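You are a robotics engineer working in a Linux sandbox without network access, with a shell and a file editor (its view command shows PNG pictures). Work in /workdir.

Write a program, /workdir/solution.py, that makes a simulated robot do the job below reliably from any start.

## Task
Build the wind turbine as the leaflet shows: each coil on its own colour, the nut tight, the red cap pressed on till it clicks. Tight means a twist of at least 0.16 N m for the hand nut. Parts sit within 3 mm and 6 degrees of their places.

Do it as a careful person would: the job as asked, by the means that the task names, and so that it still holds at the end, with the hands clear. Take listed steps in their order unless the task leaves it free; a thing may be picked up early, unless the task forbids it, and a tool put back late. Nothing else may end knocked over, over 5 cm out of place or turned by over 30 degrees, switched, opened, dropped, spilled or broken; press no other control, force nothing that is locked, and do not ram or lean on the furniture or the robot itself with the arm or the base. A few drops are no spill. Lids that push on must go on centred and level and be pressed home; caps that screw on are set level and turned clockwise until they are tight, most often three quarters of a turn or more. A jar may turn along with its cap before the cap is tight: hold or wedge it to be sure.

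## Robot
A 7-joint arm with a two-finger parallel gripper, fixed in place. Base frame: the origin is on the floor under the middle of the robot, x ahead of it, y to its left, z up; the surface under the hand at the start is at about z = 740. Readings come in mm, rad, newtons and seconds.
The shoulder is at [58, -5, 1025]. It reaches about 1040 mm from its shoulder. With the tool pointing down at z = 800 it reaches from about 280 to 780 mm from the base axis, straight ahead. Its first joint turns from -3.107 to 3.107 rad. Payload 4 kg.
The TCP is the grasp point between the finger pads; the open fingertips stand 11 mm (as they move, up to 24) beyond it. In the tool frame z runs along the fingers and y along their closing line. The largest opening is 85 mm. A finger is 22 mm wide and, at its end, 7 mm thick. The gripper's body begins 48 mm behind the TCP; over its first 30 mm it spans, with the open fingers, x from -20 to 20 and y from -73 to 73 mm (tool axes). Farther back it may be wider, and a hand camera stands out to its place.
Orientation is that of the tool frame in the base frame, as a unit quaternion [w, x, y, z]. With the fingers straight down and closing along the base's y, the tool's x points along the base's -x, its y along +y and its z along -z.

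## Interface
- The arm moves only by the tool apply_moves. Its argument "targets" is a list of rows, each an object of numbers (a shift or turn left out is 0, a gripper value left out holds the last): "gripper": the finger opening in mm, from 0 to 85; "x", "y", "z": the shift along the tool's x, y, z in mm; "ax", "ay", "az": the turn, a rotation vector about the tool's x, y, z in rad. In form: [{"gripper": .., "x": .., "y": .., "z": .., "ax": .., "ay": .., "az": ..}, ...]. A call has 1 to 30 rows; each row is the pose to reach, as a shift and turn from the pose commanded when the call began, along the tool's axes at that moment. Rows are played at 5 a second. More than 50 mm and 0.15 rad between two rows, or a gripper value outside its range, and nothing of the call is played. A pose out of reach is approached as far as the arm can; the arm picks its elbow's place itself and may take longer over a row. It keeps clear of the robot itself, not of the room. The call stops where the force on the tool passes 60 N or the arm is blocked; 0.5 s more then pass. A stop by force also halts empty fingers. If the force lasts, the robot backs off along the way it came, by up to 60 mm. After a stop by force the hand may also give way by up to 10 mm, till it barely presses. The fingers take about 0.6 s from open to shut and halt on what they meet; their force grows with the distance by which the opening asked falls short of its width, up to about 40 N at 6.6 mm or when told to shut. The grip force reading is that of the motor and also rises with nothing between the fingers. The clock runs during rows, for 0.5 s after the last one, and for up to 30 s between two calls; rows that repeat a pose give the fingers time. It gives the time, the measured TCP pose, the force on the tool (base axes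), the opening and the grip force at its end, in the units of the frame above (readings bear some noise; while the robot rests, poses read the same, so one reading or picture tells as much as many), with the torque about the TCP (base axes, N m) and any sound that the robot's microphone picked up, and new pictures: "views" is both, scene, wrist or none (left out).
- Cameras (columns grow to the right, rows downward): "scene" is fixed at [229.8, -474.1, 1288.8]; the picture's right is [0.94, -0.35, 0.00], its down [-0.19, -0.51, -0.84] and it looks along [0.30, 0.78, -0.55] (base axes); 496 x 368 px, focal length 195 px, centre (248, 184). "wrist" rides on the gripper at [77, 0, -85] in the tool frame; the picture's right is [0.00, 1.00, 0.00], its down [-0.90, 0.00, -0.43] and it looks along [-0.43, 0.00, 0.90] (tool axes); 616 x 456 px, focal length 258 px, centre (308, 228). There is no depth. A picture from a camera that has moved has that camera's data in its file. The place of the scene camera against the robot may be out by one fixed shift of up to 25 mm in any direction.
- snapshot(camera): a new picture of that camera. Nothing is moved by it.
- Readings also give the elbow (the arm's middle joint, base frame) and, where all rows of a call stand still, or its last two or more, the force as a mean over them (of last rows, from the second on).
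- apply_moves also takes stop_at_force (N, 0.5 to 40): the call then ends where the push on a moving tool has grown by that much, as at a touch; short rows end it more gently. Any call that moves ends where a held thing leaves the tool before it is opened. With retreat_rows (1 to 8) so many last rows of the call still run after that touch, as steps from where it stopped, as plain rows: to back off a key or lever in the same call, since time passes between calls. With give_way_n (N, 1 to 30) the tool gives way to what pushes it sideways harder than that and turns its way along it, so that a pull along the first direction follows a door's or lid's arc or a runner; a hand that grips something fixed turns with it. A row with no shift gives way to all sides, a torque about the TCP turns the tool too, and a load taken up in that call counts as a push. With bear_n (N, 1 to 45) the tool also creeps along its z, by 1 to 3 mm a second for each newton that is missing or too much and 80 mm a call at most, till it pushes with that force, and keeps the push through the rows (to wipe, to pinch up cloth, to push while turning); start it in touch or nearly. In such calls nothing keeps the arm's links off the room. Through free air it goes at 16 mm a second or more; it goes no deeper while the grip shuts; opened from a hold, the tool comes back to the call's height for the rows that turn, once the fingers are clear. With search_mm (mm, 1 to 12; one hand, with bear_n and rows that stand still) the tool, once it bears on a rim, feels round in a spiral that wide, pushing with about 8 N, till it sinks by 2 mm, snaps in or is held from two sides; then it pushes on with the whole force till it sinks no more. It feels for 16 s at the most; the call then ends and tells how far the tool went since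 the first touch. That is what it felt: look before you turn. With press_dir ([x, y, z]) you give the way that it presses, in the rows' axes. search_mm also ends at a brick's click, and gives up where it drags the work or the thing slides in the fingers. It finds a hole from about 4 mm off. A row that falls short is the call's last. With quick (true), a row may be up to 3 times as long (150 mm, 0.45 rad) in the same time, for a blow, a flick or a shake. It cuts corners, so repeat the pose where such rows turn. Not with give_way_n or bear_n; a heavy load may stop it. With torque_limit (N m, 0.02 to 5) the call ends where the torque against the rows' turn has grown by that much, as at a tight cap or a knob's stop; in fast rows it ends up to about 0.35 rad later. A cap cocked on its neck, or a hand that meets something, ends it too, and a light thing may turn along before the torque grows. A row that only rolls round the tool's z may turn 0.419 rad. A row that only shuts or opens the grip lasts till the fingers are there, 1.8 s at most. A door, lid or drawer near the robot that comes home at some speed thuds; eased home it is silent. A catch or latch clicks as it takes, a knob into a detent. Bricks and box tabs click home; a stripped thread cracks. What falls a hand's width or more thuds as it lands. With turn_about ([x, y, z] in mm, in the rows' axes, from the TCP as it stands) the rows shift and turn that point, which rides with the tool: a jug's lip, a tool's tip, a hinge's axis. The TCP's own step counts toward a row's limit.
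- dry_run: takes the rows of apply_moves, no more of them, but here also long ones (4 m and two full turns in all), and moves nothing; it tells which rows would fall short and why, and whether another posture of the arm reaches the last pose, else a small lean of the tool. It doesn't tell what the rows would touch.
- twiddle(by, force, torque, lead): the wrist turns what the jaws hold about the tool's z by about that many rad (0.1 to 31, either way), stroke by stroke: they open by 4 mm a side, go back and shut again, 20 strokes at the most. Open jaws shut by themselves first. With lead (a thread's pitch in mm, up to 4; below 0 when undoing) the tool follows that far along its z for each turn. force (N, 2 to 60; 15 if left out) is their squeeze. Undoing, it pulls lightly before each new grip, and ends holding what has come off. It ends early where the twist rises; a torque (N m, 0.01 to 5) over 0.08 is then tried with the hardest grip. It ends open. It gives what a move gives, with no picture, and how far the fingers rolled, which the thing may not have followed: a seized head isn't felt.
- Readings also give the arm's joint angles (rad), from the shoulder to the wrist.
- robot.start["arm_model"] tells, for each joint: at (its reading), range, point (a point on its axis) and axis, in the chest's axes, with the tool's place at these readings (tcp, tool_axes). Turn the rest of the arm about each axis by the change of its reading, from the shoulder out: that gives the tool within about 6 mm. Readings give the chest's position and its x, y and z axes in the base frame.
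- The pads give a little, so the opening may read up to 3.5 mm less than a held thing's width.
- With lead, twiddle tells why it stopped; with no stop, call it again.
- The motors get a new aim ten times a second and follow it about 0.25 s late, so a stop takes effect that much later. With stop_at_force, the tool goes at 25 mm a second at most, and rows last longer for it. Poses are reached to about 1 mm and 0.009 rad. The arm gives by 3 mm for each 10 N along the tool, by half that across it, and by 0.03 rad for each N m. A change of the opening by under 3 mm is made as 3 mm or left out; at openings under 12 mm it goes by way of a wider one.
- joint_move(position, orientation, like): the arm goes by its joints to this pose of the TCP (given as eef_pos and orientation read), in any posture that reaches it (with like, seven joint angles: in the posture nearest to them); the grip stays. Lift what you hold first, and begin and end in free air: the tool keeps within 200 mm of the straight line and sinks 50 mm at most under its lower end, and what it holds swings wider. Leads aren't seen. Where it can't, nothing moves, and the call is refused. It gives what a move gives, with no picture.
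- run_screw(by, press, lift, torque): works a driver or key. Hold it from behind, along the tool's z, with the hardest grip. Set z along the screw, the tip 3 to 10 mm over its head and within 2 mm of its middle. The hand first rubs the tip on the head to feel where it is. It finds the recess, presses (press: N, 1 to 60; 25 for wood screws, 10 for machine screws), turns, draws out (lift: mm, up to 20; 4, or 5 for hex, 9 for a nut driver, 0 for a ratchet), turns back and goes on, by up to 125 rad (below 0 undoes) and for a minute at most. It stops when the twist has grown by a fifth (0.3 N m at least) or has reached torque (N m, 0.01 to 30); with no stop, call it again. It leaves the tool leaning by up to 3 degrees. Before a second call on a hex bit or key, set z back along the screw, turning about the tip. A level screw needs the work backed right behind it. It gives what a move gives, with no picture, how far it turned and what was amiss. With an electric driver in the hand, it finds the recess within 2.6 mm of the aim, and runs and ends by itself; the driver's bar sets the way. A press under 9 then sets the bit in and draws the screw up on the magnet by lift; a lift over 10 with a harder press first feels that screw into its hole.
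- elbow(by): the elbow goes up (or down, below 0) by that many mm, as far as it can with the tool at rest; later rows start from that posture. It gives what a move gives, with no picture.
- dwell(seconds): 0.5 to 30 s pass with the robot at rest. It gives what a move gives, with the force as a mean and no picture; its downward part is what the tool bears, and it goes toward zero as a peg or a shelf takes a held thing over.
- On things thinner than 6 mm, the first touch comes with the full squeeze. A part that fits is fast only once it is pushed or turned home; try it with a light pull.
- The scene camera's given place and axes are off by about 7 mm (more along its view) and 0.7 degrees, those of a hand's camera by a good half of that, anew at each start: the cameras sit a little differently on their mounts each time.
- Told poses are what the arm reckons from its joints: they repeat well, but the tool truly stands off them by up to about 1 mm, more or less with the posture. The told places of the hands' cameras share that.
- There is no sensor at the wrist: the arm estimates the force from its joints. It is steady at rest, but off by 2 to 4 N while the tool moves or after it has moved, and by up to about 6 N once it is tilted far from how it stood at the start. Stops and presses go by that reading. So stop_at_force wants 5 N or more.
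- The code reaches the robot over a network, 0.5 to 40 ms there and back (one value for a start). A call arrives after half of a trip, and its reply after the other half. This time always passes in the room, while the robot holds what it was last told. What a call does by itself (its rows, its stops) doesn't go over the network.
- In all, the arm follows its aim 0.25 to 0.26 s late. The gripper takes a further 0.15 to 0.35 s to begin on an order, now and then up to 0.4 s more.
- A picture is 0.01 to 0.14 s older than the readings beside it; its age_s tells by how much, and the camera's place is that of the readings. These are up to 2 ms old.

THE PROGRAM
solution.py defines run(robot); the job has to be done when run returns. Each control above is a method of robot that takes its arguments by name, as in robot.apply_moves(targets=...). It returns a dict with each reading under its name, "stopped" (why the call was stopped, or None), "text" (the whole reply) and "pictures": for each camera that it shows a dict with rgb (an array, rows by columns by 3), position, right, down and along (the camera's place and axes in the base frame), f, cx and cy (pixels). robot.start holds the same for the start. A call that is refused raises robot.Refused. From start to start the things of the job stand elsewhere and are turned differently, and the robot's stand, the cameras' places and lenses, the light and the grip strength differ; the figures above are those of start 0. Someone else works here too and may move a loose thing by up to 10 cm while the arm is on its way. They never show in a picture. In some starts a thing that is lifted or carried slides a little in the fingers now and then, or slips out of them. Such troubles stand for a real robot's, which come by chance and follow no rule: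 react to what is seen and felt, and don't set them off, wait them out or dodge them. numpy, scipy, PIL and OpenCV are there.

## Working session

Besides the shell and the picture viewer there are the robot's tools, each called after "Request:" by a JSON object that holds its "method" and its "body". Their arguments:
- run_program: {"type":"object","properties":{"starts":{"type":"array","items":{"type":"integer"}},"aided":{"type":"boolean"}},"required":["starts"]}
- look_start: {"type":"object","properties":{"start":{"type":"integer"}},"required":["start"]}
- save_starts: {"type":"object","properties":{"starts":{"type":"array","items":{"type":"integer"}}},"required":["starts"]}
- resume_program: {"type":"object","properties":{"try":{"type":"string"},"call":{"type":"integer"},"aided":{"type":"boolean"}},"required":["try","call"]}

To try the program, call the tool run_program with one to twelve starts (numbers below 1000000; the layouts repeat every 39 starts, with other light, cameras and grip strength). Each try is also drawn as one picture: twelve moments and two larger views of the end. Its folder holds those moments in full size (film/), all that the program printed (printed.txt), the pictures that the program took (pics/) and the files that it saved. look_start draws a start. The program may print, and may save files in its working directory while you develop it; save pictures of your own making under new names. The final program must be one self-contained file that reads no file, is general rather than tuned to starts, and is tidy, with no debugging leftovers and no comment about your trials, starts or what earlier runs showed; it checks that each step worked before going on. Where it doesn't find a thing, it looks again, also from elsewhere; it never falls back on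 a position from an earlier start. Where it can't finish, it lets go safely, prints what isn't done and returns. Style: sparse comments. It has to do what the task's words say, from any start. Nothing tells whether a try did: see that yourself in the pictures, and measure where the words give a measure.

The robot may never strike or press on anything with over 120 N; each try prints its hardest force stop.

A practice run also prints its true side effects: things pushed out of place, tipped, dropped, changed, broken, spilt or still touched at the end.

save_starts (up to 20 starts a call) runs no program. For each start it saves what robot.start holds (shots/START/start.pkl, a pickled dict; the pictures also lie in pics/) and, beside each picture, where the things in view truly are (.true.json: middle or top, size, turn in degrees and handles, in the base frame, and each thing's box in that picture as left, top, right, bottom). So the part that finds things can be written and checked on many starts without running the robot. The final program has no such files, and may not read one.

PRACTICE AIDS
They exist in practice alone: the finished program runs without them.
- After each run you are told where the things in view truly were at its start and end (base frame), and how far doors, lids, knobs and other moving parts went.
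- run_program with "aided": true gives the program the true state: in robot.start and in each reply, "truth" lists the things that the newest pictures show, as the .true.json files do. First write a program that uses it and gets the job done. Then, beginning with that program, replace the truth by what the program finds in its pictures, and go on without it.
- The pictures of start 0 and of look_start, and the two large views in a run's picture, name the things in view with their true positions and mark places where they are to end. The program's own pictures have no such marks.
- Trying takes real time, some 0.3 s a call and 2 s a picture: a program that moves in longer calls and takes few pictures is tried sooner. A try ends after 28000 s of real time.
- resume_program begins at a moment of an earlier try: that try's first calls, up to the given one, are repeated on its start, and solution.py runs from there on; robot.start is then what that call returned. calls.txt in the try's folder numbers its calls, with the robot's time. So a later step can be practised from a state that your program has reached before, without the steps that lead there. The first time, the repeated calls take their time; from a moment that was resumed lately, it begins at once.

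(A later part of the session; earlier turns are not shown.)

```bash
cd /workdir && ls && wc -l src/* && cat t19.py
```

```text
base0.py
base1.py
build.sh
ends.py
ev.sh
ev2.sh
ev3.sh
exp_drop.py
exp_rescue.py
lg.sh
lib.py
m0.npy
meas.py
meas2.py
pics
runs
seqs.pkl
shots
sol_v3_dev.py
solution.py
src
src_v1
src_v2
src_v4a
src_v4b
src_v4c
src_v5a
src_v5b
start0
states
t0.py
t1.py
t10.py
t11.py
t12.py
t13.py
t14.py
t15.py
t16.py
t17.py
t18.py
t19.py
t2.py
t3.py
t4.py
t5.py
t6.py
t7.py
t8.py
t9.py
v
  167 src/a_geom.py
  233 src/b_parts.py
  178 src/c2_survey.py
   76 src/c3_stray.py
  216 src/c_vision.py
   99 src/d_arm.py
  431 src/e_plan.py
  235 src/f_scout.py
  276 src/g_build.py
  103 src/z_debug.py
 2014 total
from t17 import *
run='027_start49'; V,T=first_survey(run); base=[t for t in T if t.built]
ch=Chart(V,base[0].at[2])
d=load_view(run,46)[2]
for kind,at in (('red coil',[398,531,740]),('cover disc',None)):
    for g,s in itertools.islice(ch.candidates(kind),4):
        f=ch.examine(kind,g,base); print(kind,g[:3,3],round(s,2),'->',f.pose[:3,3],round(f.quality,2),f.count)
f=ch.examine('red coil',flat([398,531,740]),base); print(f.pose[:3,3],f.quality,f.count)
vs=ch.best_views(np.array([480,560,740.]),4); print(d['gains'],[v.eye.round() for v in vs])
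for v in vs:
    u=v.project(np.array([[398+12,531,756.],[398+30,531,740],[560,600,745]])).astype(int); print([v.raw[min(y,455),min(x,615)].tolist() for x,y in u.clip(0)])
show([v.raw for v in vs],2)
```

View /workdir/v/a.png

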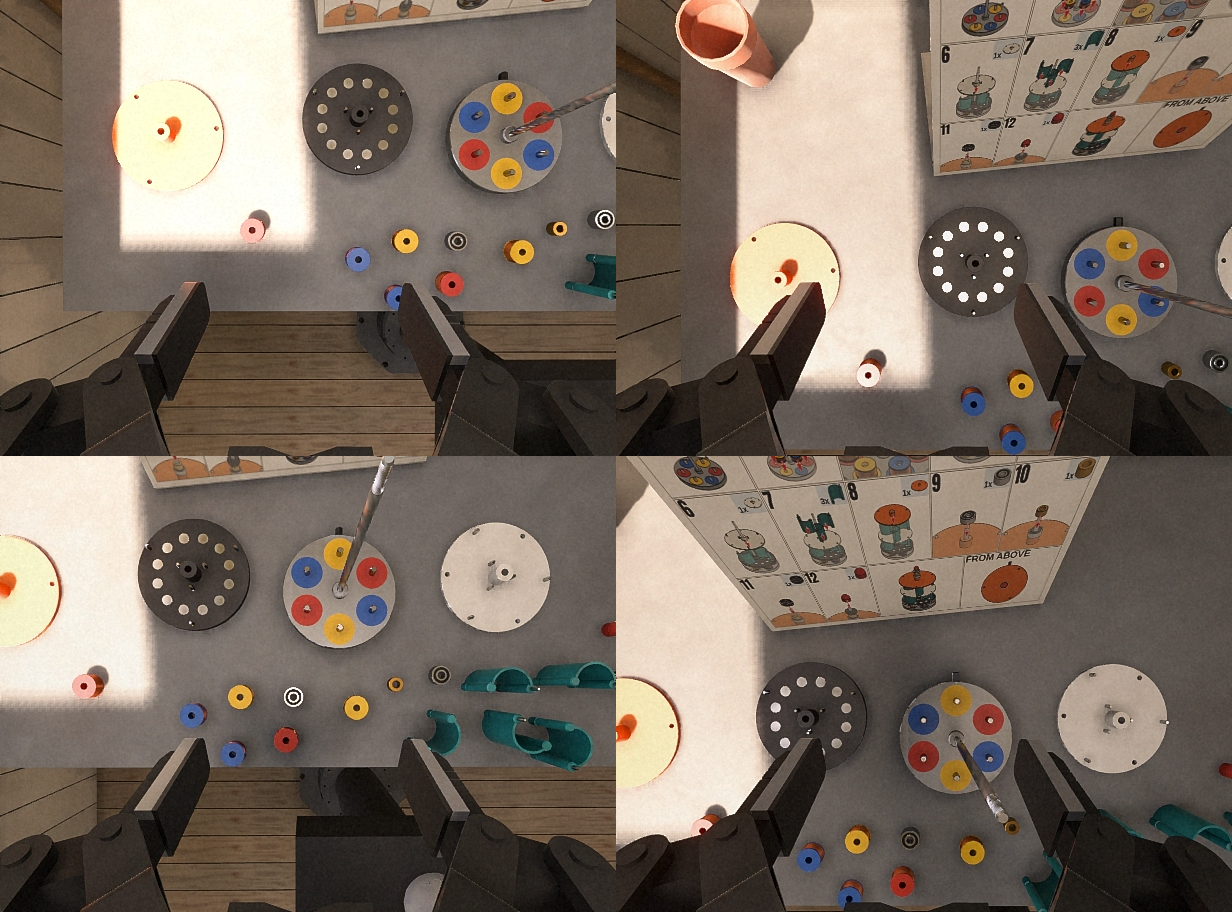

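```bash
cd /workdir && cat src/a_geom.py src/b_parts.py
```

```text
"""Builds the wind turbine kit in the leaflet's twelve steps, guided by the wrist camera."""
import copy
import itertools
from collections import namedtuple
from contextlib import suppress
from functools import lru_cache

import cv2
import numpy as np
from numpy.linalg import inv
from scipy.ndimage import distance_transform_edt
from scipy.optimize import least_squares
from scipy.spatial import cKDTree
from scipy.spatial.transform import Rotation

DEG = np.pi / 180
UP = np.array([0.0, 0.0, 1.0])


class Trouble(Exception):
    """A step did not work; it may be tried again."""


# ---------------------------------------------------------------- geometry

def wrap(a, period=2 * np.pi):
    return (a + period / 2) % period - period / 2


def polar(r, a, z=0.0):
    return np.stack(np.broadcast_arrays(r * np.cos(a), r * np.sin(a), z), -1)


def unit(v):
    return v / (np.linalg.norm(v, axis=-1, keepdims=True) + 1e-12)


def rot(vector):
    return Rotation.from_rotvec(vector).as_matrix()


def rotvec(matrix):
    return Rotation.from_matrix(matrix).as_rotvec()


def frame(p, R=np.eye(3)):
    T = np.eye(4)
    T[:3, :3], T[:3, 3] = R, p
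    return T


def flat(p, yaw=0.0):
    return frame(p, rot(UP * yaw))


def carry(T, points):
    return points @ T[:3, :3].T + T[:3, 3]


def shifted(T, d):
    return frame(T[:3, 3] + d, T[:3, :3])


def raised(poses, by):
    return poses + np.outer([0, 0, by, 0], [0, 0, 0, 1])


def yaw_of(T):
    return np.arctan2(-T[0, 1], T[1, 1])


def tilt_of(T):
    return np.arccos(np.clip(T[2, 2], -1, 1))


def steps(start, goal, length, angle):
    """Evenly spaced poses that lead straight to the goal."""
    d, turn = goal[:3, 3] - start[:3, 3], rotvec(goal[:3, :3] @ start[:3, :3].T)
    n = int(max(np.linalg.norm(d) / length, np.linalg.norm(turn) / angle)) + 1
    return [frame(start[:3, 3] + d * t, rot(turn * t) @ start[:3, :3]) for t in np.arange(1, n + 1) / n]


def gap(a, b):
    return float(np.hypot(a[0] - b[0], a[1] - b[1]))


def attitude(yaw, lean=0.0):
    """Tool axes: the camera's side points along yaw, and the hand leans over to that side."""
    yaw, lean = np.broadcast_arrays(yaw, lean)
    x = polar(np.cos(lean), yaw, -np.sin(lean))
    y = polar(1.0, yaw - np.pi / 2)
    return np.stack([x, y, np.cross(x, y)], -1)


def heading(T):
    """Yaw and lean of a tool pose."""
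    return np.arctan2(T[..., 0, 1], -T[..., 1, 1]), np.arctan2(-T[..., 2, 0], -T[..., 2, 2])


# ---------------------------------------------------------------- arm and hand

SHOULDER = np.array([60.0, 0.0, 1025.0])
UPPER_ARM, FOREARM, HAND_LENGTH = 420.8, 314.3, 309.5
LENS = frame([77.0, 0.0, -84.3], rot([0, -0.4446, 0]) @ rot(UP * np.pi / 2))


def azimuth(p):
    return np.arctan2(p[..., 1], p[..., 0] - SHOULDER[0])


def posture(p, R):
    """Elbow-up joint angles, their least room to a limit (rad), the elbow and the wrist."""
    x, z = R[..., 0], R[..., 2]
    wrist = p - HAND_LENGTH * z
    az, w = azimuth(wrist), wrist - SHOULDER
    fold = ((w ** 2).sum(-1) - UPPER_ARM ** 2 - FOREARM ** 2) / (2 * UPPER_ARM * FOREARM)
    q4 = np.arccos(np.clip(fold, -1, 1))
    q2 = (np.arctan2(np.hypot(w[..., 0], w[..., 1]), w[..., 2])
          - np.arctan2(FOREARM * np.sin(q4), UPPER_ARM + FOREARM * np.cos(q4)))
    fore = polar(np.sin(q2 + q4), az, np.cos(q2 + q4))
    under = polar(np.cos(q2 + q4), az, -np.sin(q2 + q4))
    along = (z * fore).sum(-1)
    q6 = np.arccos(np.clip(along, -1, 1))
    q5 = np.arctan2((z * polar(1.0, az - np.pi / 2)).sum(-1), (z * under).sum(-1))
    x0 = unit(fore - along[..., None] * z)
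    q7 = np.arctan2((np.cross(x, x0) * z).sum(-1), (x0 * x).sum(-1))
    room = np.min([q4 - 0.3, 2.45 - q4, q6 - 0.3, 2.0 - q6, 2.2 - abs(q5), 2.92 - abs(q7)], 0)
    elbow = SHOULDER + UPPER_ARM * polar(np.sin(q2), az, np.cos(q2))
    return np.stack([az, q2, 0 * az, q4, q5, q6, q7], -1), room, elbow, wrist


def tip_length(opening):
    """How far the fingertips stand beyond the TCP; they swing out as they close."""
    return 11 + 0.93 * (np.sqrt(57.15 ** 2 - (opening / 2 - 5) ** 2) - 43.1)


def hand_boxes(opening):
    """The gripper as boxes (low corner, high corner) in the tool frame; the two pads come first."""
    y, z = opening / 2, tip_length(opening)
    finger = [([-11, y, z - 10], [11, y + 8, z]), ([-11, y, z - 38], [11, y + 13, z - 10]),
              ([-14, y, z - 56], [14, y + 29, z - 38]), ([-20, 0, -96], [20, max(66, y + 31), z - 52])]
    boxes = []
    for lo, hi in finger:
        boxes += [(lo, hi), ([lo[0], -hi[1], lo[2]], [hi[0], -lo[1], hi[2]])]
    return np.array(boxes, float)


def box_spheres(lo, hi, radius):
    axes = [np.linspace(a + radius, b - radius, int((b - a) / radius / 1.4 + 0.6))
            if b - a > 2 * radius else [(a + b) / 2] for a, b in zip(lo, hi)]
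    return [(*c, radius * 1.22) for c in itertools.product(*axes)]


@lru_cache
def hand_spheres(opening):
    """The hand with its camera, its boxes and the wrist, as spheres (x, y, z, radius)."""
    spheres = []
    for (lo, hi), radius in zip(hand_boxes(opening), (4, 4, 6.5, 6.5, 9, 9, 11, 11)):
        spheres += box_spheres(lo, hi, radius)
    spheres += box_spheres([-53, -18, -129], [-30, 18, -89], 7)
    spheres += box_spheres([58, -15, -124], [99, 15, -88], 10)
    spheres += box_spheres([37, -46, -172], [88, 46, -144], 13)
    spheres += [(48, 0, -122, 10)] + [(0, 0, z, 40) for z in range(-115, -250, -20)]
    spheres += [(0, 0, z, 52) for z in (-265, -290, -315)]
    return np.array(spheres)


# ---------------------------------------------------------------- the kit (mm, z up from a part's foot)

BORE, SEAT_CIRCLE, INNER_PEGS, OUTER_PEGS = 5.35, 56.0, 22.0, 76.0
BASE_TOP, SHAFT_TOP = 18.0, 247.0
SCOOP_ARC, SCOOP_HEIGHT = 27.0, 60.0
COLOURS = ("yellow", "blue", "red")
FALLEN = 20 * DEG
THIRDS = np.arange(3) * 120 * DEG
CHANNELS = {"light": (0.3, 0.55, 0.15), "red": (1, -1, 0), "yellow": (0, 1, -1), "blue": (-1, 0, 1),
            "teal": (-1, 0.85, 0), "warm": (1, 0, -1)}
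CHANNEL_INDEX = {name: i for i, name in enumerate(CHANNELS)}


class Shape:
    """A part as upright cylinders, and as edge points with the contrast to expect across them.

    An edge's sign is 1 where its channel is stronger inside, -1 where it is weaker and 0 for any contrast.
    """

    def __init__(self, radius, height, period=None, open_side=-np.inf):
        self.radius, self.height, self.period, self.open_side = radius, height, period, open_side
        self.solids, self.rims, self.flanks = np.zeros((0, 5)), np.zeros((0, 12)), np.zeros((0, 7))
        self.fallen = self

    def solid(self, r, z0, z1, at=(0, 0)):
        self.solids = np.vstack([self.solids, [at[0], at[1], r, z0, z1]])

    def rim(self, r, z, channel, sign, at=(0, 0), count=None, arc=(0, 360), outline=False, facing=0):
        count = count or int(np.clip(2.2 * r, 10, 90))
        a = (arc[0] + (arc[1] - arc[0]) * (np.arange(count) + 0.5) / count) * DEG
        tags = np.tile([CHANNEL_INDEX[channel], sign, outline], (count, 1))
        outward = polar(1.0 - abs(facing), a, facing)
        rows = np.c_[polar(r, a, z) + [at[0], at[1], 0], polar(1.0, a + np.pi / 2), outward, tags]
        self.rims = np.vstack([self.rims, rows])

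    def flank(self, r, heights, channel, sign, at=(0, 0), slope=0.0):
        for z in heights:
            self.flanks = np.vstack([self.flanks, [at[0], at[1], z, r, slope, CHANNEL_INDEX[channel], sign]])

    def two_faced(self):
        """Gives the shape a twin, for when it has fallen over, with its top's edges on the underside as well."""
        self.fallen = twin = copy.copy(self)
        under = self.rims[self.rims[:, 11] == 0] * [1, 1, -1, 1, 1, 1, 1, 1, -1, 1, 1, 1]
        under[:, 2] += self.height
        twin.rims = np.vstack([self.rims, under])
        return twin

    def spheres(self):
        """A rough hull, as rows of x, y, z and radius."""
        if self.period == 2 * np.pi:
            rings = [polar(SCOOP_ARC, np.linspace(0, np.pi, 9), z) for z in np.linspace(6, 62, 7)]
        else:
            top = min(self.height, 16) - 5
            rings = [polar(r, np.arange(0, 6.28, 12 / max(r, 12)), z)
                     for r in np.arange(self.radius - 6, 0, -12) for z in (5, top)]
        points = np.vstack(rings)
        return np.c_[points, np.full(len(points), 6.5)]

    def edges(self, eye):
        """Points, normals of their planes through the eye (outward) and tags (channel, sign, outline)."""
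        points, outward = self.rims[:, :3], self.rims[:, 6:9]
        normals = unit(np.cross(self.rims[:, 3:6], points - eye))
        normals *= np.sign((normals * outward).sum(1))[:, None]
        # What is marked on a face is lost when that is seen from the side.
        ok = (abs(unit(points - eye)[:, 2]) > 0.3) | (np.hypot(*points[:, :2].T) > 0.9 * self.radius)
        ok |= self.rims[:, 11] > 0
        found = [(points[ok], normals[ok], self.rims[ok, 9:])]
        centre, r, slope = self.flanks[:, :3], self.flanks[:, 3], self.flanks[:, 4]
        to_eye = eye - centre
        cosine = (r - np.tan(slope) * to_eye[:, 2]) / (np.hypot(to_eye[:, 0], to_eye[:, 1]) + 1e-9)
        for side in (-1, 1):
            a = np.arctan2(to_eye[:, 1], to_eye[:, 0]) + side * np.arccos(np.clip(cosine, -1, 1))
            points = centre + polar(r, a)
            ok = (abs(cosine) < 1) & (points[:, 1] > self.open_side)
            found.append((points[ok], polar(np.cos(slope), a, np.sin(slope))[ok],
                          np.c_[self.flanks[:, 5:], np.ones(len(r))][ok]))
        return [np.concatenate(column) for column in zip(*found)]


def seat_offset(k):
    """Coil seat k of the base; the base's x points to a yellow seat."""
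    return polar(SEAT_CIRCLE, k * 60 * DEG, BASE_TOP)


def base_shape():
    shape = Shape(85, SHAFT_TOP, np.pi)
    shape.thickness = BASE_TOP
    shape.solid(85, 0, BASE_TOP)
    shape.solid(12, 0, 28)
    shape.solid(5, 0, SHAFT_TOP)
    for k in range(6):
        shape.solid(4, 0, 32, seat_offset(k))
        shape.rim(23.15, BASE_TOP, COLOURS[k % 3], 1, seat_offset(k), 30)
    return shape


def coil_shape(colour):
    shape = Shape(18, 16)
    shape.solid(18, 0, 16)
    shape.rim(18, 16, colour, 1)
    shape.rim(5.3, 16, "light", -1, count=16)
    twin = shape.two_faced()
    twin.flank(17.3, (4, 6, 8, 10, 12), "warm", 1)
    for z, facing in ((2, 1), (14, -1)) if colour != "red" else ():
        twin.rim(17.7, z, colour, 1, facing=facing)
    return shape


def bearing_shape():
    shape = Shape(15, 12)
    shape.solid(15, 0, 12)
    shape.rim(12.2, 12, "light", -1, count=32)
    shape.rim(8.3, 12, "light", 1, count=24)
    twin = shape.two_faced()
    twin.flank(15, (2, 4, 6, 8, 10), "light", 0)
    for z in (0.3, 11.7):
        twin.rim(14.9, z, "light", 0, outline=True, count=44)
    return shape


def bush_shape():
    shape = Shape(11, 12)
    shape.solid(10.8, 0.8, 11.7)
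    shape.rim(10.7, 11.6, "yellow", 1, outline=True, count=32)
    shape.rim(10.7, 1.0, "yellow", 1, outline=True, count=32)
    shape.flank(10.8, (3, 6, 9), "yellow", 1)
    shape.rim(5.35, 11.3, "light", -1, count=20)
    shape.two_faced()
    return shape


def nut_shape():
    shape = Shape(15.5, 14)
    shape.solid(15.7, 2.8, 11.2)
    shape.solid(12, 0, 13.3)
    shape.rim(15.7, 11.2, "light", -1, outline=True, count=44)
    shape.rim(15.7, 2.8, "light", -1, outline=True, count=44)
    shape.flank(15.7, (4, 7, 10), "light", -1)
    shape.rim(4.24, 13, "light", -1, count=14)
    shape.two_faced()
    return shape


def cap_shape():
    shape = Shape(11, 22)
    shape.solid(11, 0, 9)
    shape.solid(7, 9, 18)
    shape.rim(10.9, 0.2, "red", 1, outline=True, count=32)
    shape.rim(4.2, 0, "light", -1, count=16)
    shape.flank(11, (2, 4, 6), "red", 1)
    for a in np.arange(2, 80, 2) * DEG:
        shape.flank(11 * np.cos(a), [7.8 + 14 * np.sin(a)], "red", 1, slope=np.arctan(11 / 14 * np.tan(a)))
    return shape


def disc_shape(thickness, channel, sign, pegs=None, holes=False):
    shape = Shape(85, thickness + 18, 120 * DEG)
    shape.thickness, shape.pegs = thickness, pegs
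    shape.solid(85, 0, thickness)
    shape.solid(13, 0, shape.height)
    shape.rim(BORE, shape.height, "light", -1, count=20)
    for a in THIRDS:
        if holes:
            shape.rim(3.75, thickness, "light", -1, polar(OUTER_PEGS, a), 16)
        if pegs is not None:
            for r in (INNER_PEGS, OUTER_PEGS):
                shape.solid(3, 0, thickness + 10, polar(r, a + pegs))
    if holes:
        shape.rim(84.7, thickness - 0.2, channel, sign)
    else:
        shape.rim(84.8, thickness - 0.3, channel, sign, outline=True, count=60)
        shape.rim(84.8, 0.3, channel, sign, outline=True, count=60)
        for k in range(12):
            shape.rim(7.6, thickness, "light", 1, polar(SEAT_CIRCLE, (15 + 30 * k) * DEG), 12)
    return shape


def scoop_shape():
    """Its x runs from the plain post to the post with the pin; the wall bulges towards y."""
    shape = Shape(34, 70, 2 * np.pi, open_side=-7)
    for a in np.linspace(12, 168, 32) * DEG:
        shape.solid(1.8, 0, SCOOP_HEIGHT, polar(26.85, a))
    for z in (0.1, SCOOP_HEIGHT - 0.1):
        shape.rim(28.3, z, "teal", 1, count=30, arc=(15, 165), outline=True)
        shape.rim(25.4, z, "teal", -1, count=30, arc=(15, 165), outline=True)
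    heights = np.linspace(4, 56, 12)
    shape.flank(28.3, heights, "teal", 1)
    for x in (-SCOOP_ARC, SCOOP_ARC):
        shape.solid(6.3, 0, SCOOP_HEIGHT, (x, 0))
        shape.flank(6.3, heights, "teal", 1, (x, 0))
        for z in (0.3, SCOOP_HEIGHT - 0.5):
            shape.rim(6.2, z, "teal", 1, (x, 0), 18, outline=True)
    shape.solid(3, 0, 70, (SCOOP_ARC, 0))
    return shape


SHAPES = {"base": base_shape(), "bearing": bearing_shape(), "bush": bush_shape(), "nut": nut_shape(),
          "cap": cap_shape(), "scoop": scoop_shape(),
          "magnet disc": disc_shape(8, "light", -1, pegs=0.0),
          "pegged disc": disc_shape(5, "light", 1, pegs=60 * DEG, holes=True),
          "cover disc": disc_shape(5, "warm", 1, holes=True),
          **{colour + " coil": coil_shape(colour) for colour in COLOURS}}
KIT = {**dict.fromkeys(SHAPES, 1), "bearing": 2, "scoop": 6, **{colour + " coil": 2 for colour in COLOURS}}


class Thing:
    def __init__(self, kind, pose):
        self.kind, self.shape, self.pose = kind, SHAPES[kind], pose
        self.built = False

    @property
    def at(self):
        return self.pose[:3, 3]

    @property
    def slant(self):
        return np.hypot(*self.pose[:2, 2])

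    @property
    def middle(self):
        return carry(self.pose, UP * self.shape.height / 2)

    @property
    def bottom(self):
        return self.cylinders()[:, 3].min()

    def cylinders(self):
        """Upright cylinders that enclose it, as rows of x, y, radius, bottom and top in the base frame."""
        solids = self.shape.solids
        foot, top = (carry(self.pose, solids[:, [0, 1, k]]) for k in (3, 4))
        run, rise = self.slant * (solids[:, 4] - solids[:, 3]) / 2, self.slant * solids[:, 2]
        return np.c_[(foot + top)[:, :2] / 2, solids[:, 2] + run,
                     np.minimum(foot, top)[:, 2] - rise, np.maximum(foot, top)[:, 2] + rise]
```

```bash
cd /workdir && cat src/c_vision.py src/c2_survey.py
```

```text
# ---------------------------------------------------------------- seeing

def ray_hits_cylinders(eye, points, cylinders, beyond):
    """Whether the line from the eye to each point (or on past it) goes through a cylinder."""
    d = (points - eye)[:, None, :]
    o = eye[:2] - cylinders[:, :2]
    a, b = (d[..., :2] ** 2).sum(-1) + 1e-9, (d[..., :2] * o).sum(-1)
    square = b * b - a * ((o ** 2).sum(-1) - (cylinders[:, 2] - 0.45) ** 2)
    root = np.sqrt(np.maximum(square, 0))
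    dz = np.where(abs(d[..., 2]) < 1e-6, 1e-6, d[..., 2])
    low, top = (cylinders[:, 3] + 0.45 - eye[2]) / dz, (cylinders[:, 4] - 0.45 - eye[2]) / dz
    enter = np.maximum(np.maximum((-b - root) / a, np.minimum(low, top)), 0)
    leave = np.minimum(np.minimum((-b + root) / a, np.maximum(low, top)), np.where(beyond, 9.0, 1.0)[..., None])
    return ((square > 0) & (enter < leave)).any(1)


def sample(image, uv):
    if not len(uv):
        return np.zeros(uv.shape[:-1])
    where = np.float32(uv).reshape(len(uv), -1, 2)
    return cv2.remap(image, where, None, cv2.INTER_LINEAR, borderMode=cv2.BORDER_REPLICATE).reshape(uv.shape[:-1])


class View:
    """A wrist picture, with the tool's pose and the camera's mounting error applied."""

    def __init__(self, picture, opening, mount, gains):
        axes = np.c_[picture["right"], picture["down"], picture["along"]]
        self.told = frame(picture["position"], Rotation.from_matrix(axes).as_matrix())
        self.tool = self.told @ inv(LENS)
        self.f, self.centre = picture["f"], np.array([picture["cx"], picture["cy"]]) - 0.5
        self.opening = opening
        self.rgb = cv2.GaussianBlur(picture["rgb"].astype(np.float32), (0, 0), 0.6)
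        self.tint(gains)
        self.remount(mount)

    def tint(self, gains):
        self.rgb *= np.float32(gains)
        self.channels = [self.rgb @ np.float32(weights) for weights in CHANNELS.values()]

    def remount(self, mount):
        self.pose = self.told @ frame(mount[:3], rot(mount[3:] / 100))
        self.eye = self.pose[:3, 3]

    def project(self, points):
        local = (points - self.eye) @ self.pose[:3, :3]
        return self.f * local[..., :2] / np.maximum(local[..., 2:], 1.0) + self.centre

    def shows(self, points, margin=1.2, beyond=False):
        """Whether points lie in the picture and clear of the hand (or, with beyond, of its backdrop too)."""
        uv = self.project(points)
        inside = ((uv > 3) & (uv < np.array(self.rgb.shape[1::-1]) - 4)).all(-1)
        back = inv(self.tool)
        eye = carry(back, self.eye)
        d = carry(back, points) - eye
        d[abs(d) < 1e-6] = 1e-6
        for lo, hi in hand_boxes(self.opening):
            a, b = (lo - margin - eye) / d, (hi + margin - eye) / d
            enter, leave = np.minimum(a, b).max(-1), np.maximum(a, b).min(-1)
            inside &= ~((enter < leave) & (leave > 0) & (beyond | (enter < 1)))
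        return inside

    def edges(self, shape, pose, others=()):
        """The shape's visible edge points (own frame), their picture normals, channels and signs."""
        eye = carry(inv(pose), self.eye)
        points, normals, tags = (shape.fallen if tilt_of(pose) > FALLEN else shape).edges(eye)
        world, outline = carry(pose, points), tags[:, 2] > 0
        seen = self.shows(world, beyond=outline) & ~ray_hits_cylinders(eye, points, shape.solids, outline)
        for thing in others:
            if gap(thing.at, pose[:3, 3]) < 300:
                alike = outline & (thing.shape is shape)
                seen &= ~ray_hits_cylinders(self.eye, world, thing.cylinders() + [0, 0, 1.5, 0, 0.5], alike)
        across = unit(normals @ pose[:3, :3].T @ self.pose[:3, :2])
        return points[seen], across[seen], tags[seen, 0].astype(int), tags[seen, 1]

    def contrast(self, uv, across, channel, sign, width=0.75):
        """The step across each edge; uv has a row of trial places for each edge point."""
        uv, across = np.float32(uv), np.float32(across * width)[:, None]
        step = np.zeros(uv.shape[:-1], np.float32)
        for c in np.unique(channel):
            k = channel == c
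            step[k] = sample(self.channels[c], uv[k] - across[k]) - sample(self.channels[c], uv[k] + across[k])
        return np.where(sign[:, None] == 0, abs(step), step * np.float32(sign)[:, None])

    def match(self, shape, pose, others, reach):
        """Pairs the shape's edge points with edges of the picture within reach pixels."""
        points, across, channel, sign = self.edges(shape, pose, others)
        uv, t = self.project(carry(pose, points)), np.arange(-reach, reach + 0.01, 0.25)
        step = self.contrast(uv[:, None] + across[:, None] * t[:, None], across, channel, sign)
        best = (step * (1 - 0.3 * (t / reach) ** 2)).argmax(1) if len(uv) else np.zeros(0, int)
        k, i = np.clip(best, 1, len(t) - 2), np.arange(len(uv))
        before, peak, after = step[i, k - 1], step[i, k], step[i, k + 1]
        offset = t[k] + 0.25 * np.clip((before - after) / (2 * (before - 2 * peak + after) - 1e-6), -1, 1)
        good = (best == k) & (peak > 4)
        weight = np.minimum(peak[good] / 15, 1)
        return Match(self, points[good], (uv + across * offset[:, None])[good], across[good], weight, len(uv))


class Match(namedtuple("Match", "view points targets across weight visible")):
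    def errors(self, pose):
        return ((self.view.project(carry(pose, self.points)) - self.targets) * self.across).sum(1)

    def met(self, pose):
        return (self.weight * (abs(self.errors(pose)) < 0.9)).sum()


Fit = namedtuple("Fit", "pose quality count")
ON_TABLE = (30, 30, 0, 0, 0, 1)


def better(likely, other):
    return other if other.quality > likely.quality + 0.15 else likely


def nudged(pose, x):
    return frame(pose[:3, 3] + x[:3], rot(x[3:]) @ pose[:3, :3])


def agreement(views, shape, pose, others, shifts, width=1.3):
    """For each shift of a pose, how many of its edge points meet an edge; and how many are in sight."""
    score, count = np.zeros(len(shifts)), 0
    for view in views:
        points, across, channel, sign = view.edges(shape, pose, others)
        uv = view.project(carry(pose, points)[:, None] + shifts)
        score += np.tanh(view.contrast(uv, across, channel, sign, width) / 25).sum(0)
        count += len(points)
    return score, count


def search(views, shape, pose, others=(), span=6.0, turn=0.0, step=1.0, axes=np.eye(3)):
    """The best pose round a guess, on a grid of shifts along two of the axes and turns about the third."""
    ticks = [np.arange(-int(s / step), int(s / step) + 1) * step for s in np.broadcast_to(span, 2)]
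    shifts = np.array(list(itertools.product(*ticks, [0]))) @ axes.T
    notch = 1.3 * step / shape.radius
    best = (-np.inf, pose)
    for a in sorted(np.arange(-int(turn / notch), int(turn / notch) + 1) * notch, key=abs):
        trial = nudged(pose, np.r_[0, 0, 0, axes[:, 2] * a])
        score, _ = agreement(views, shape, trial, others, shifts)
        if score.max() > best[0]:
            best = (score.max(), shifted(trial, shifts[score.argmax()]))
    return best[1]


def refine(views, shape, guess, others=(), freedom=ON_TABLE, reaches=(3.5, 2, 1.5), axes=np.eye(3)):
    """Fits a shape's edges; freedom is how far it may be off along the axes and about them."""
    freedom = np.array(freedom, float)
    freedom[5] *= shape.period is not None or axes[:, 2] @ guess[:3, 2] < np.cos(FALLEN)
    free = np.eye(6)[freedom > 0] * freedom @ np.kron(np.eye(2), axes.T)
    x = np.zeros(len(free))
    for reach in reaches:
        matches = [view.match(shape, nudged(guess, x @ free), others, reach) for view in views]
        if sum(len(m.points) for m in matches) < 8:
            return Fit(guess, 0.0, sum(m.visible for m in matches))
        for _ in range(2):
            pose = nudged(guess, x @ free)
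            weights = [m.weight / np.hypot(1, m.errors(pose) / (0.35 * reach)) for m in matches]

            def residuals(x):
                moved = nudged(guess, x @ free)
                return np.concatenate([m.errors(moved) * w for m, w in zip(matches, weights)] + [1.5 * x])

            x = least_squares(residuals, x, max_nfev=6).x
    pose, count = nudged(guess, x @ free), sum(m.visible for m in matches)
    return Fit(pose, sum(m.met(pose) for m in matches) / count, count)


def find_pegs(views, kind, pose):
    """Of the poses that look alike but for the pegs or the pin, the one at which the pictures show these."""
    if kind == "magnet disc":
        pegs = [polar(r, a, z) for r in (INNER_PEGS, OUTER_PEGS) for a in THIRDS for z in (11, 14, 17)]
        poses = [pose @ flat([0, 0, 0], k * 30 * DEG) for k in range(4)]
    elif kind == "pegged disc":
        pegs = [polar(INNER_PEGS, a + SHAPES[kind].pegs, z) for a in THIRDS for z in (8, 11, 14)]
        poses = [pose, pose @ flat([0, 0, 0], 60 * DEG)]
    elif kind == "scoop" and tilt_of(pose) > FALLEN:
        pegs = [polar(SCOOP_ARC, 0.0, z) for z in (64, 66, 68)]
        poses = [pose, pose @ frame(UP * SCOOP_HEIGHT, rot([0, np.pi, 0]))]
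    else:
        return pose
    pegs = (np.array(pegs)[:, None] + polar(1.5, THIRDS)).reshape(-1, 3)
    body = SHAPES[kind].solids[SHAPES[kind].solids[:, 2] != 3]
    slopes = [np.hypot(*np.gradient(v.channels[0])) for v in views]

    def roughness(trial):
        points, values = carry(trial, pegs), [0.0]
        for view, slope in zip(views, slopes):
            hidden = ray_hits_cylinders(carry(inv(trial), view.eye), pegs, body + [0, 0, 2, 0, 2], False)
            values += list(np.log1p(sample(slope, view.project(points[view.shows(points, 4) & ~hidden]))))
        return np.mean(values)

    return max(poses, key=roughness)


def calibrate(views, base, mount, height_freedom):
    """The camera's mounting error and the base's pose that best explain views of it, and the worst view's fit."""
    shape, x = SHAPES["base"], np.r_[mount, np.zeros(4)]

    def apply(x):
        for view in views:
            view.remount(x[:6])
        return nudged(base, np.r_[x[6:8], x[8] * height_freedom, 0, 0, x[9] / 100])

    for reach in (3.5, 2.5, 1.5):
        pose = apply(x)
        starts = [search([v], shape, pose, (), 14, step=2) if reach > 3 else pose for v in views]
        matches = [v.match(shape, start, (), reach) for v, start in zip(views, starts)]

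        def residuals(x):
            moved = apply(x)
            return np.concatenate([m.errors(moved) * m.weight for m in matches] + [x[:9] * 0.1])

        x = least_squares(residuals, x, loss="soft_l1", f_scale=0.4).x
    pose = apply(x)
    return x[:6], pose, min((m.met(pose) / m.visible for m in matches if m.visible > 60), default=0)


# ---------------------------------------------------------------- finding things on the table

CELL, CORNER, CELLS = 1.5, np.array([180.0, -720.0]), (600, 1060)


def radial_probes(*rings):
    """Point pairs (stronger, weaker) and a channel, from rings of (radius, radius, channel)."""
    return [(polar(strong, a), polar(weak, a), channel)
            for strong, weak, channel in rings for a in np.arange(16) * np.pi / 8]


# For each kind: the height at which to look, the probes, and the turns to try.
PROBES = {
    "base": (BASE_TOP, [(seat_offset(k) + polar(17, a), seat_offset(k) + polar(28, a), COLOURS[k % 3])
                        for k in range(6) for a in k * 60 * DEG + np.arange(4) * np.pi / 2],
             np.arange(0, 180, 6) * DEG),
    "scoop": (45, [(polar(27, a), polar(r, a), "teal") for r in (15, 39) for a in np.linspace(0, np.pi, 9)]
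              + [(polar(27, a), polar(27, b), "teal") for a, b in ((0, -0.6), (np.pi, np.pi + 0.6))],
              np.arange(0, 360, 12) * DEG),
    "magnet disc": (6, radial_probes((90, 80, "light"), (92, 68, "light")), [0]),
    "pegged disc": (5, radial_probes((80, 90, "light"), (68, 92, "light")), [0]),
    "cover disc": (5, radial_probes((80, 90, "warm")), [0]),
    "bearing": (12, radial_probes((13.6, 10.2, "light"), (6.9, 10.2, "light")), [0]),
    "bush": (10, radial_probes((8.5, 14.5, "yellow"), (8.5, 14.5, "warm")), [0]),
    "nut": (13, radial_probes((23, 13.5, "light"), (8, 1.5, "light")), [0]),
    "cap": (10, radial_probes((6, 15, "red")), [0]),
    **{c + " coil": (16, radial_probes((14.5, 22, c), (10, 2, c)), [0]) for c in COLOURS}}


class Chart:
    """Views laid over each other on a level grid, leaving out the hand and the built parts."""

    def __init__(self, views, table, built=()):
        self.views, self.table, self.layers = views, table, {}
        self.masks = [self.weights(view, built) for view in views]

    def weights(self, view, built):
        """Per pixel: most where the table is seen steeply."""
        rows, columns = view.rgb.shape[:2]
        uv = np.stack(np.meshgrid(np.arange(2, columns, 4), np.arange(2, rows, 4)), -1) - 0.5
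        rays = unit(np.dstack([(uv - view.centre) / view.f, np.ones(uv.shape[:2])])) @ view.pose[:3, :3].T
        weight = view.shows(view.eye + 400 * rays, margin=5) * np.maximum(-rays[..., 2], 0) ** 4
        for thing in built:
            cylinders = thing.cylinders() + [0, 0, 2, 0, 0]
            cylinders = cylinders[cylinders[:, 4] > self.table + 1]
            weight *= ~ray_hits_cylinders(view.eye, view.eye + rays.reshape(-1, 3) * 900, cylinders,
                                          False).reshape(weight.shape)
        return cv2.resize(weight.astype(np.float32), (columns, rows), interpolation=cv2.INTER_NEAREST)

    def warp(self, view, image, height):
        K = np.array([[view.f, 0, view.centre[0]], [0, view.f, view.centre[1]], [0, 0, 1]])
        plane = np.c_[[0, CELL, 0], [CELL, 0, 0], np.r_[CORNER, self.table + height] - view.eye]
        H = K @ view.pose[:3, :3].T @ plane
        ahead = H[2, 0] * np.arange(CELLS[1]) + H[2, 1] * np.arange(CELLS[0])[:, None] + H[2, 2] > 0
        return cv2.warpPerspective(image, H, CELLS[::-1], flags=cv2.INTER_LINEAR | cv2.WARP_INVERSE_MAP) * ahead

    def layer(self, channel, height):
        if (channel, height) not in self.layers:
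            total, weight = np.zeros(CELLS, np.float32), np.full(CELLS, 1e-4, np.float32)
            for view, mask in zip(self.views, self.masks):
                total += self.warp(view, view.channels[CHANNEL_INDEX[channel]] * mask, height)
                weight += self.warp(view, mask, height)
            self.layers[channel, height] = np.where(weight > 0.02, total / weight, np.float32(np.nan))
        return self.layers[channel, height]

    def value(self, channel, height, point):
        return sample(self.layer(channel, height), ((point[:2] - CORNER) / CELL)[None, ::-1])[0]

    def candidates(self, kind):
        """Poses on the table at which a kind's probes answer, with their scores, the best first."""
        height, probes, turns = PROBES[kind]
        pad = 66
        layers = {c: np.pad(self.layer(c, height), pad, constant_values=np.nan) for c in {p[2] for p in probes}}

        def moved(channel, offset):
            i, j = np.round(offset[:2] / CELL).astype(int) + pad
            return layers[channel][i:i + CELLS[0], j:j + CELLS[1]]

        best, yaw = np.zeros(CELLS, np.float32), np.zeros(CELLS)
        for turn in turns:
            R, score = rot(UP * turn), np.zeros(CELLS, np.float32)
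            for strong, weak, channel in probes:
                step = moved(channel, R @ strong) - moved(channel, R @ weak)
                score += np.fmin(np.fmax(step, -25), 25 + 0.1 * np.fmax(step, 0))
            yaw[score > best] = turn
            best = np.maximum(best, score)
        while best.max() > 5 * len(probes):
            i, j = np.unravel_index(best.argmax(), CELLS)
            yield flat(np.r_[CORNER + CELL * np.array([i, j]), self.table], yaw[i, j]), best[i, j] / len(probes) / 25
            cv2.circle(best, (int(j), int(i)), int(SHAPES[kind].radius / CELL), 0, -1)

    def best_views(self, point, count=3):
        seeing = [v for v in self.views if v.shows(point + UP * 10, margin=5)]
        return sorted(seeing, key=lambda v: gap(v.eye, point))[:count]

    def examine(self, kind, guess, others):
        shape, views = SHAPES[kind], self.best_views(guess[:3, 3])
        if not views:
            return Fit(guess, 0.0, 0)
        turn = {"scoop": 14, "base": 6}.get(kind, 60 if shape.period else 0)
        guess = search(views, shape, guess, others, 4.5, turn * DEG, 1.5)
        fit = refine(views, shape, guess, others, reaches=(2, 1.5))
        pose = find_pegs(views, kind, fit.pose)
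        return fit if np.allclose(pose, fit.pose) else refine(views, shape, pose, others, reaches=(2, 1.5))

    def find(self, wanted, known, least=0.5):
        """Up to the wanted number of each kind, best fits first, clear of what is known."""
        things = list(known)
        for group in (["base"], ["cover disc"], ["magnet disc", "pegged disc"], ["scoop"],
                      [c + " coil" for c in COLOURS] + ["bearing", "bush", "cap"], ["nut"]):
            fits = []
            for kind in filter(wanted.get, group):
                clear = (c for c in self.candidates(kind) if not any(overlap(Thing(kind, c[0]), t) for t in things))
                for guess, score in itertools.islice(clear, wanted[kind] + 5):
                    fit = self.examine(kind, guess, things)
                    fits.append((fit.quality * min(score, 1), Thing(kind, fit.pose)))
            left = dict(wanted)
            for merit, thing in sorted(fits, key=lambda f: -f[0]):
                thing.merit = merit  #dbg
                if merit > least and left[thing.kind] and not any(overlap(thing, t) for t in things):
                    left[thing.kind] -= 1
                    things.append(thing)
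        return things[len(known):]

    def stub_behind(self, base):
        """Whether the black stub on the base's rim is on the side of its -x."""
        ahead, behind = (self.value("light", 12, carry(base.pose, np.array([x, 0, 0]))) for x in (93, -93))
        return behind < ahead

    def clutter(self, things):
        """Points on whatever else stands on or behind the table, and the cells of bare table."""
        bare = np.zeros(CELLS, bool)
        for view, mask in zip(self.views, self.masks):
            rgb = cv2.blur(view.rgb, (3, 3))
            light = rgb.mean(2)
            grey = (np.ptp(rgb, axis=2) < 0.1 * light + 2) & (mask > 0.05)
            level = np.median(light[:len(light) // 2][grey[:len(light) // 2]])
            grey &= (light > 0.55 * level) & (light < 1.28 * level)
            grey = cv2.morphologyEx(grey.astype(np.float32), cv2.MORPH_OPEN, np.ones((9, 9)))
            bare |= self.warp(view, grey, 0) > 0.5
        bare = bare.astype(np.uint8)
        for thing in things:
            i, j = ((thing.at[:2] - CORNER) / CELL).astype(int)
            cv2.circle(bare, (int(j), int(i)), int((thing.shape.radius + 14) / CELL), 1, -1)
        _, labels, stats, _ = cv2.connectedComponentsWithStats(cv2.morphologyEx(bare, cv2.MORPH_OPEN, disk(5)))
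        bare = (labels > 0) & (stats[labels, cv2.CC_STAT_AREA] > 15000)
        bare = cv2.morphologyEx(bare.astype(np.uint8), cv2.MORPH_CLOSE, disk(17)) > 0
        depth = distance_transform_edt(~bare)[::8, ::8] * CELL
        behind = np.maximum.accumulate(bare, 0)[::8, ::8] & (depth > 3) & (depth < 200)
        tops = self.table + np.minimum(10 + 1.7 * depth[behind], 270)
        return np.c_[CORNER + 8 * CELL * np.argwhere(behind), tops], bare


def disk(radius):
    return cv2.getStructuringElement(cv2.MORPH_ELLIPSE, (2 * radius + 1,) * 2)


def overlap(a, b):
    if gap(a.at, b.at) > a.shape.radius + b.shape.radius:
        return False
    p, q = a.cylinders(), b.cylinders()
    apart = np.linalg.norm(p[:, None, :2] - q[:, :2], axis=-1) - p[:, None, 2] - q[:, 2]
    apart = np.maximum(apart, np.maximum(p[:, None, 3] - q[:, 4], q[:, 3] - p[:, None, 4]))
    return apart.min() < -3 or (a.kind == b.kind and np.linalg.norm(a.at - b.at) < 20)


def white_balance(views, table):
    """Gains that make the table grey, with a brightness of 130."""
    points = np.array([(x, y, table) for x in range(420, 780, 10) for y in range(-400, 600, 10)], float)
    colours = []
    for view in views:
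        u, v = view.project(points[view.shows(points, margin=5)]).astype(int).T
        colours.append(view.rgb[v, u])
    colours = np.concatenate(colours) + 1
    tint = np.median(colours / colours.mean(1, keepdims=True), 0)
    return 130 / tint / np.median(colours.mean(1))
```

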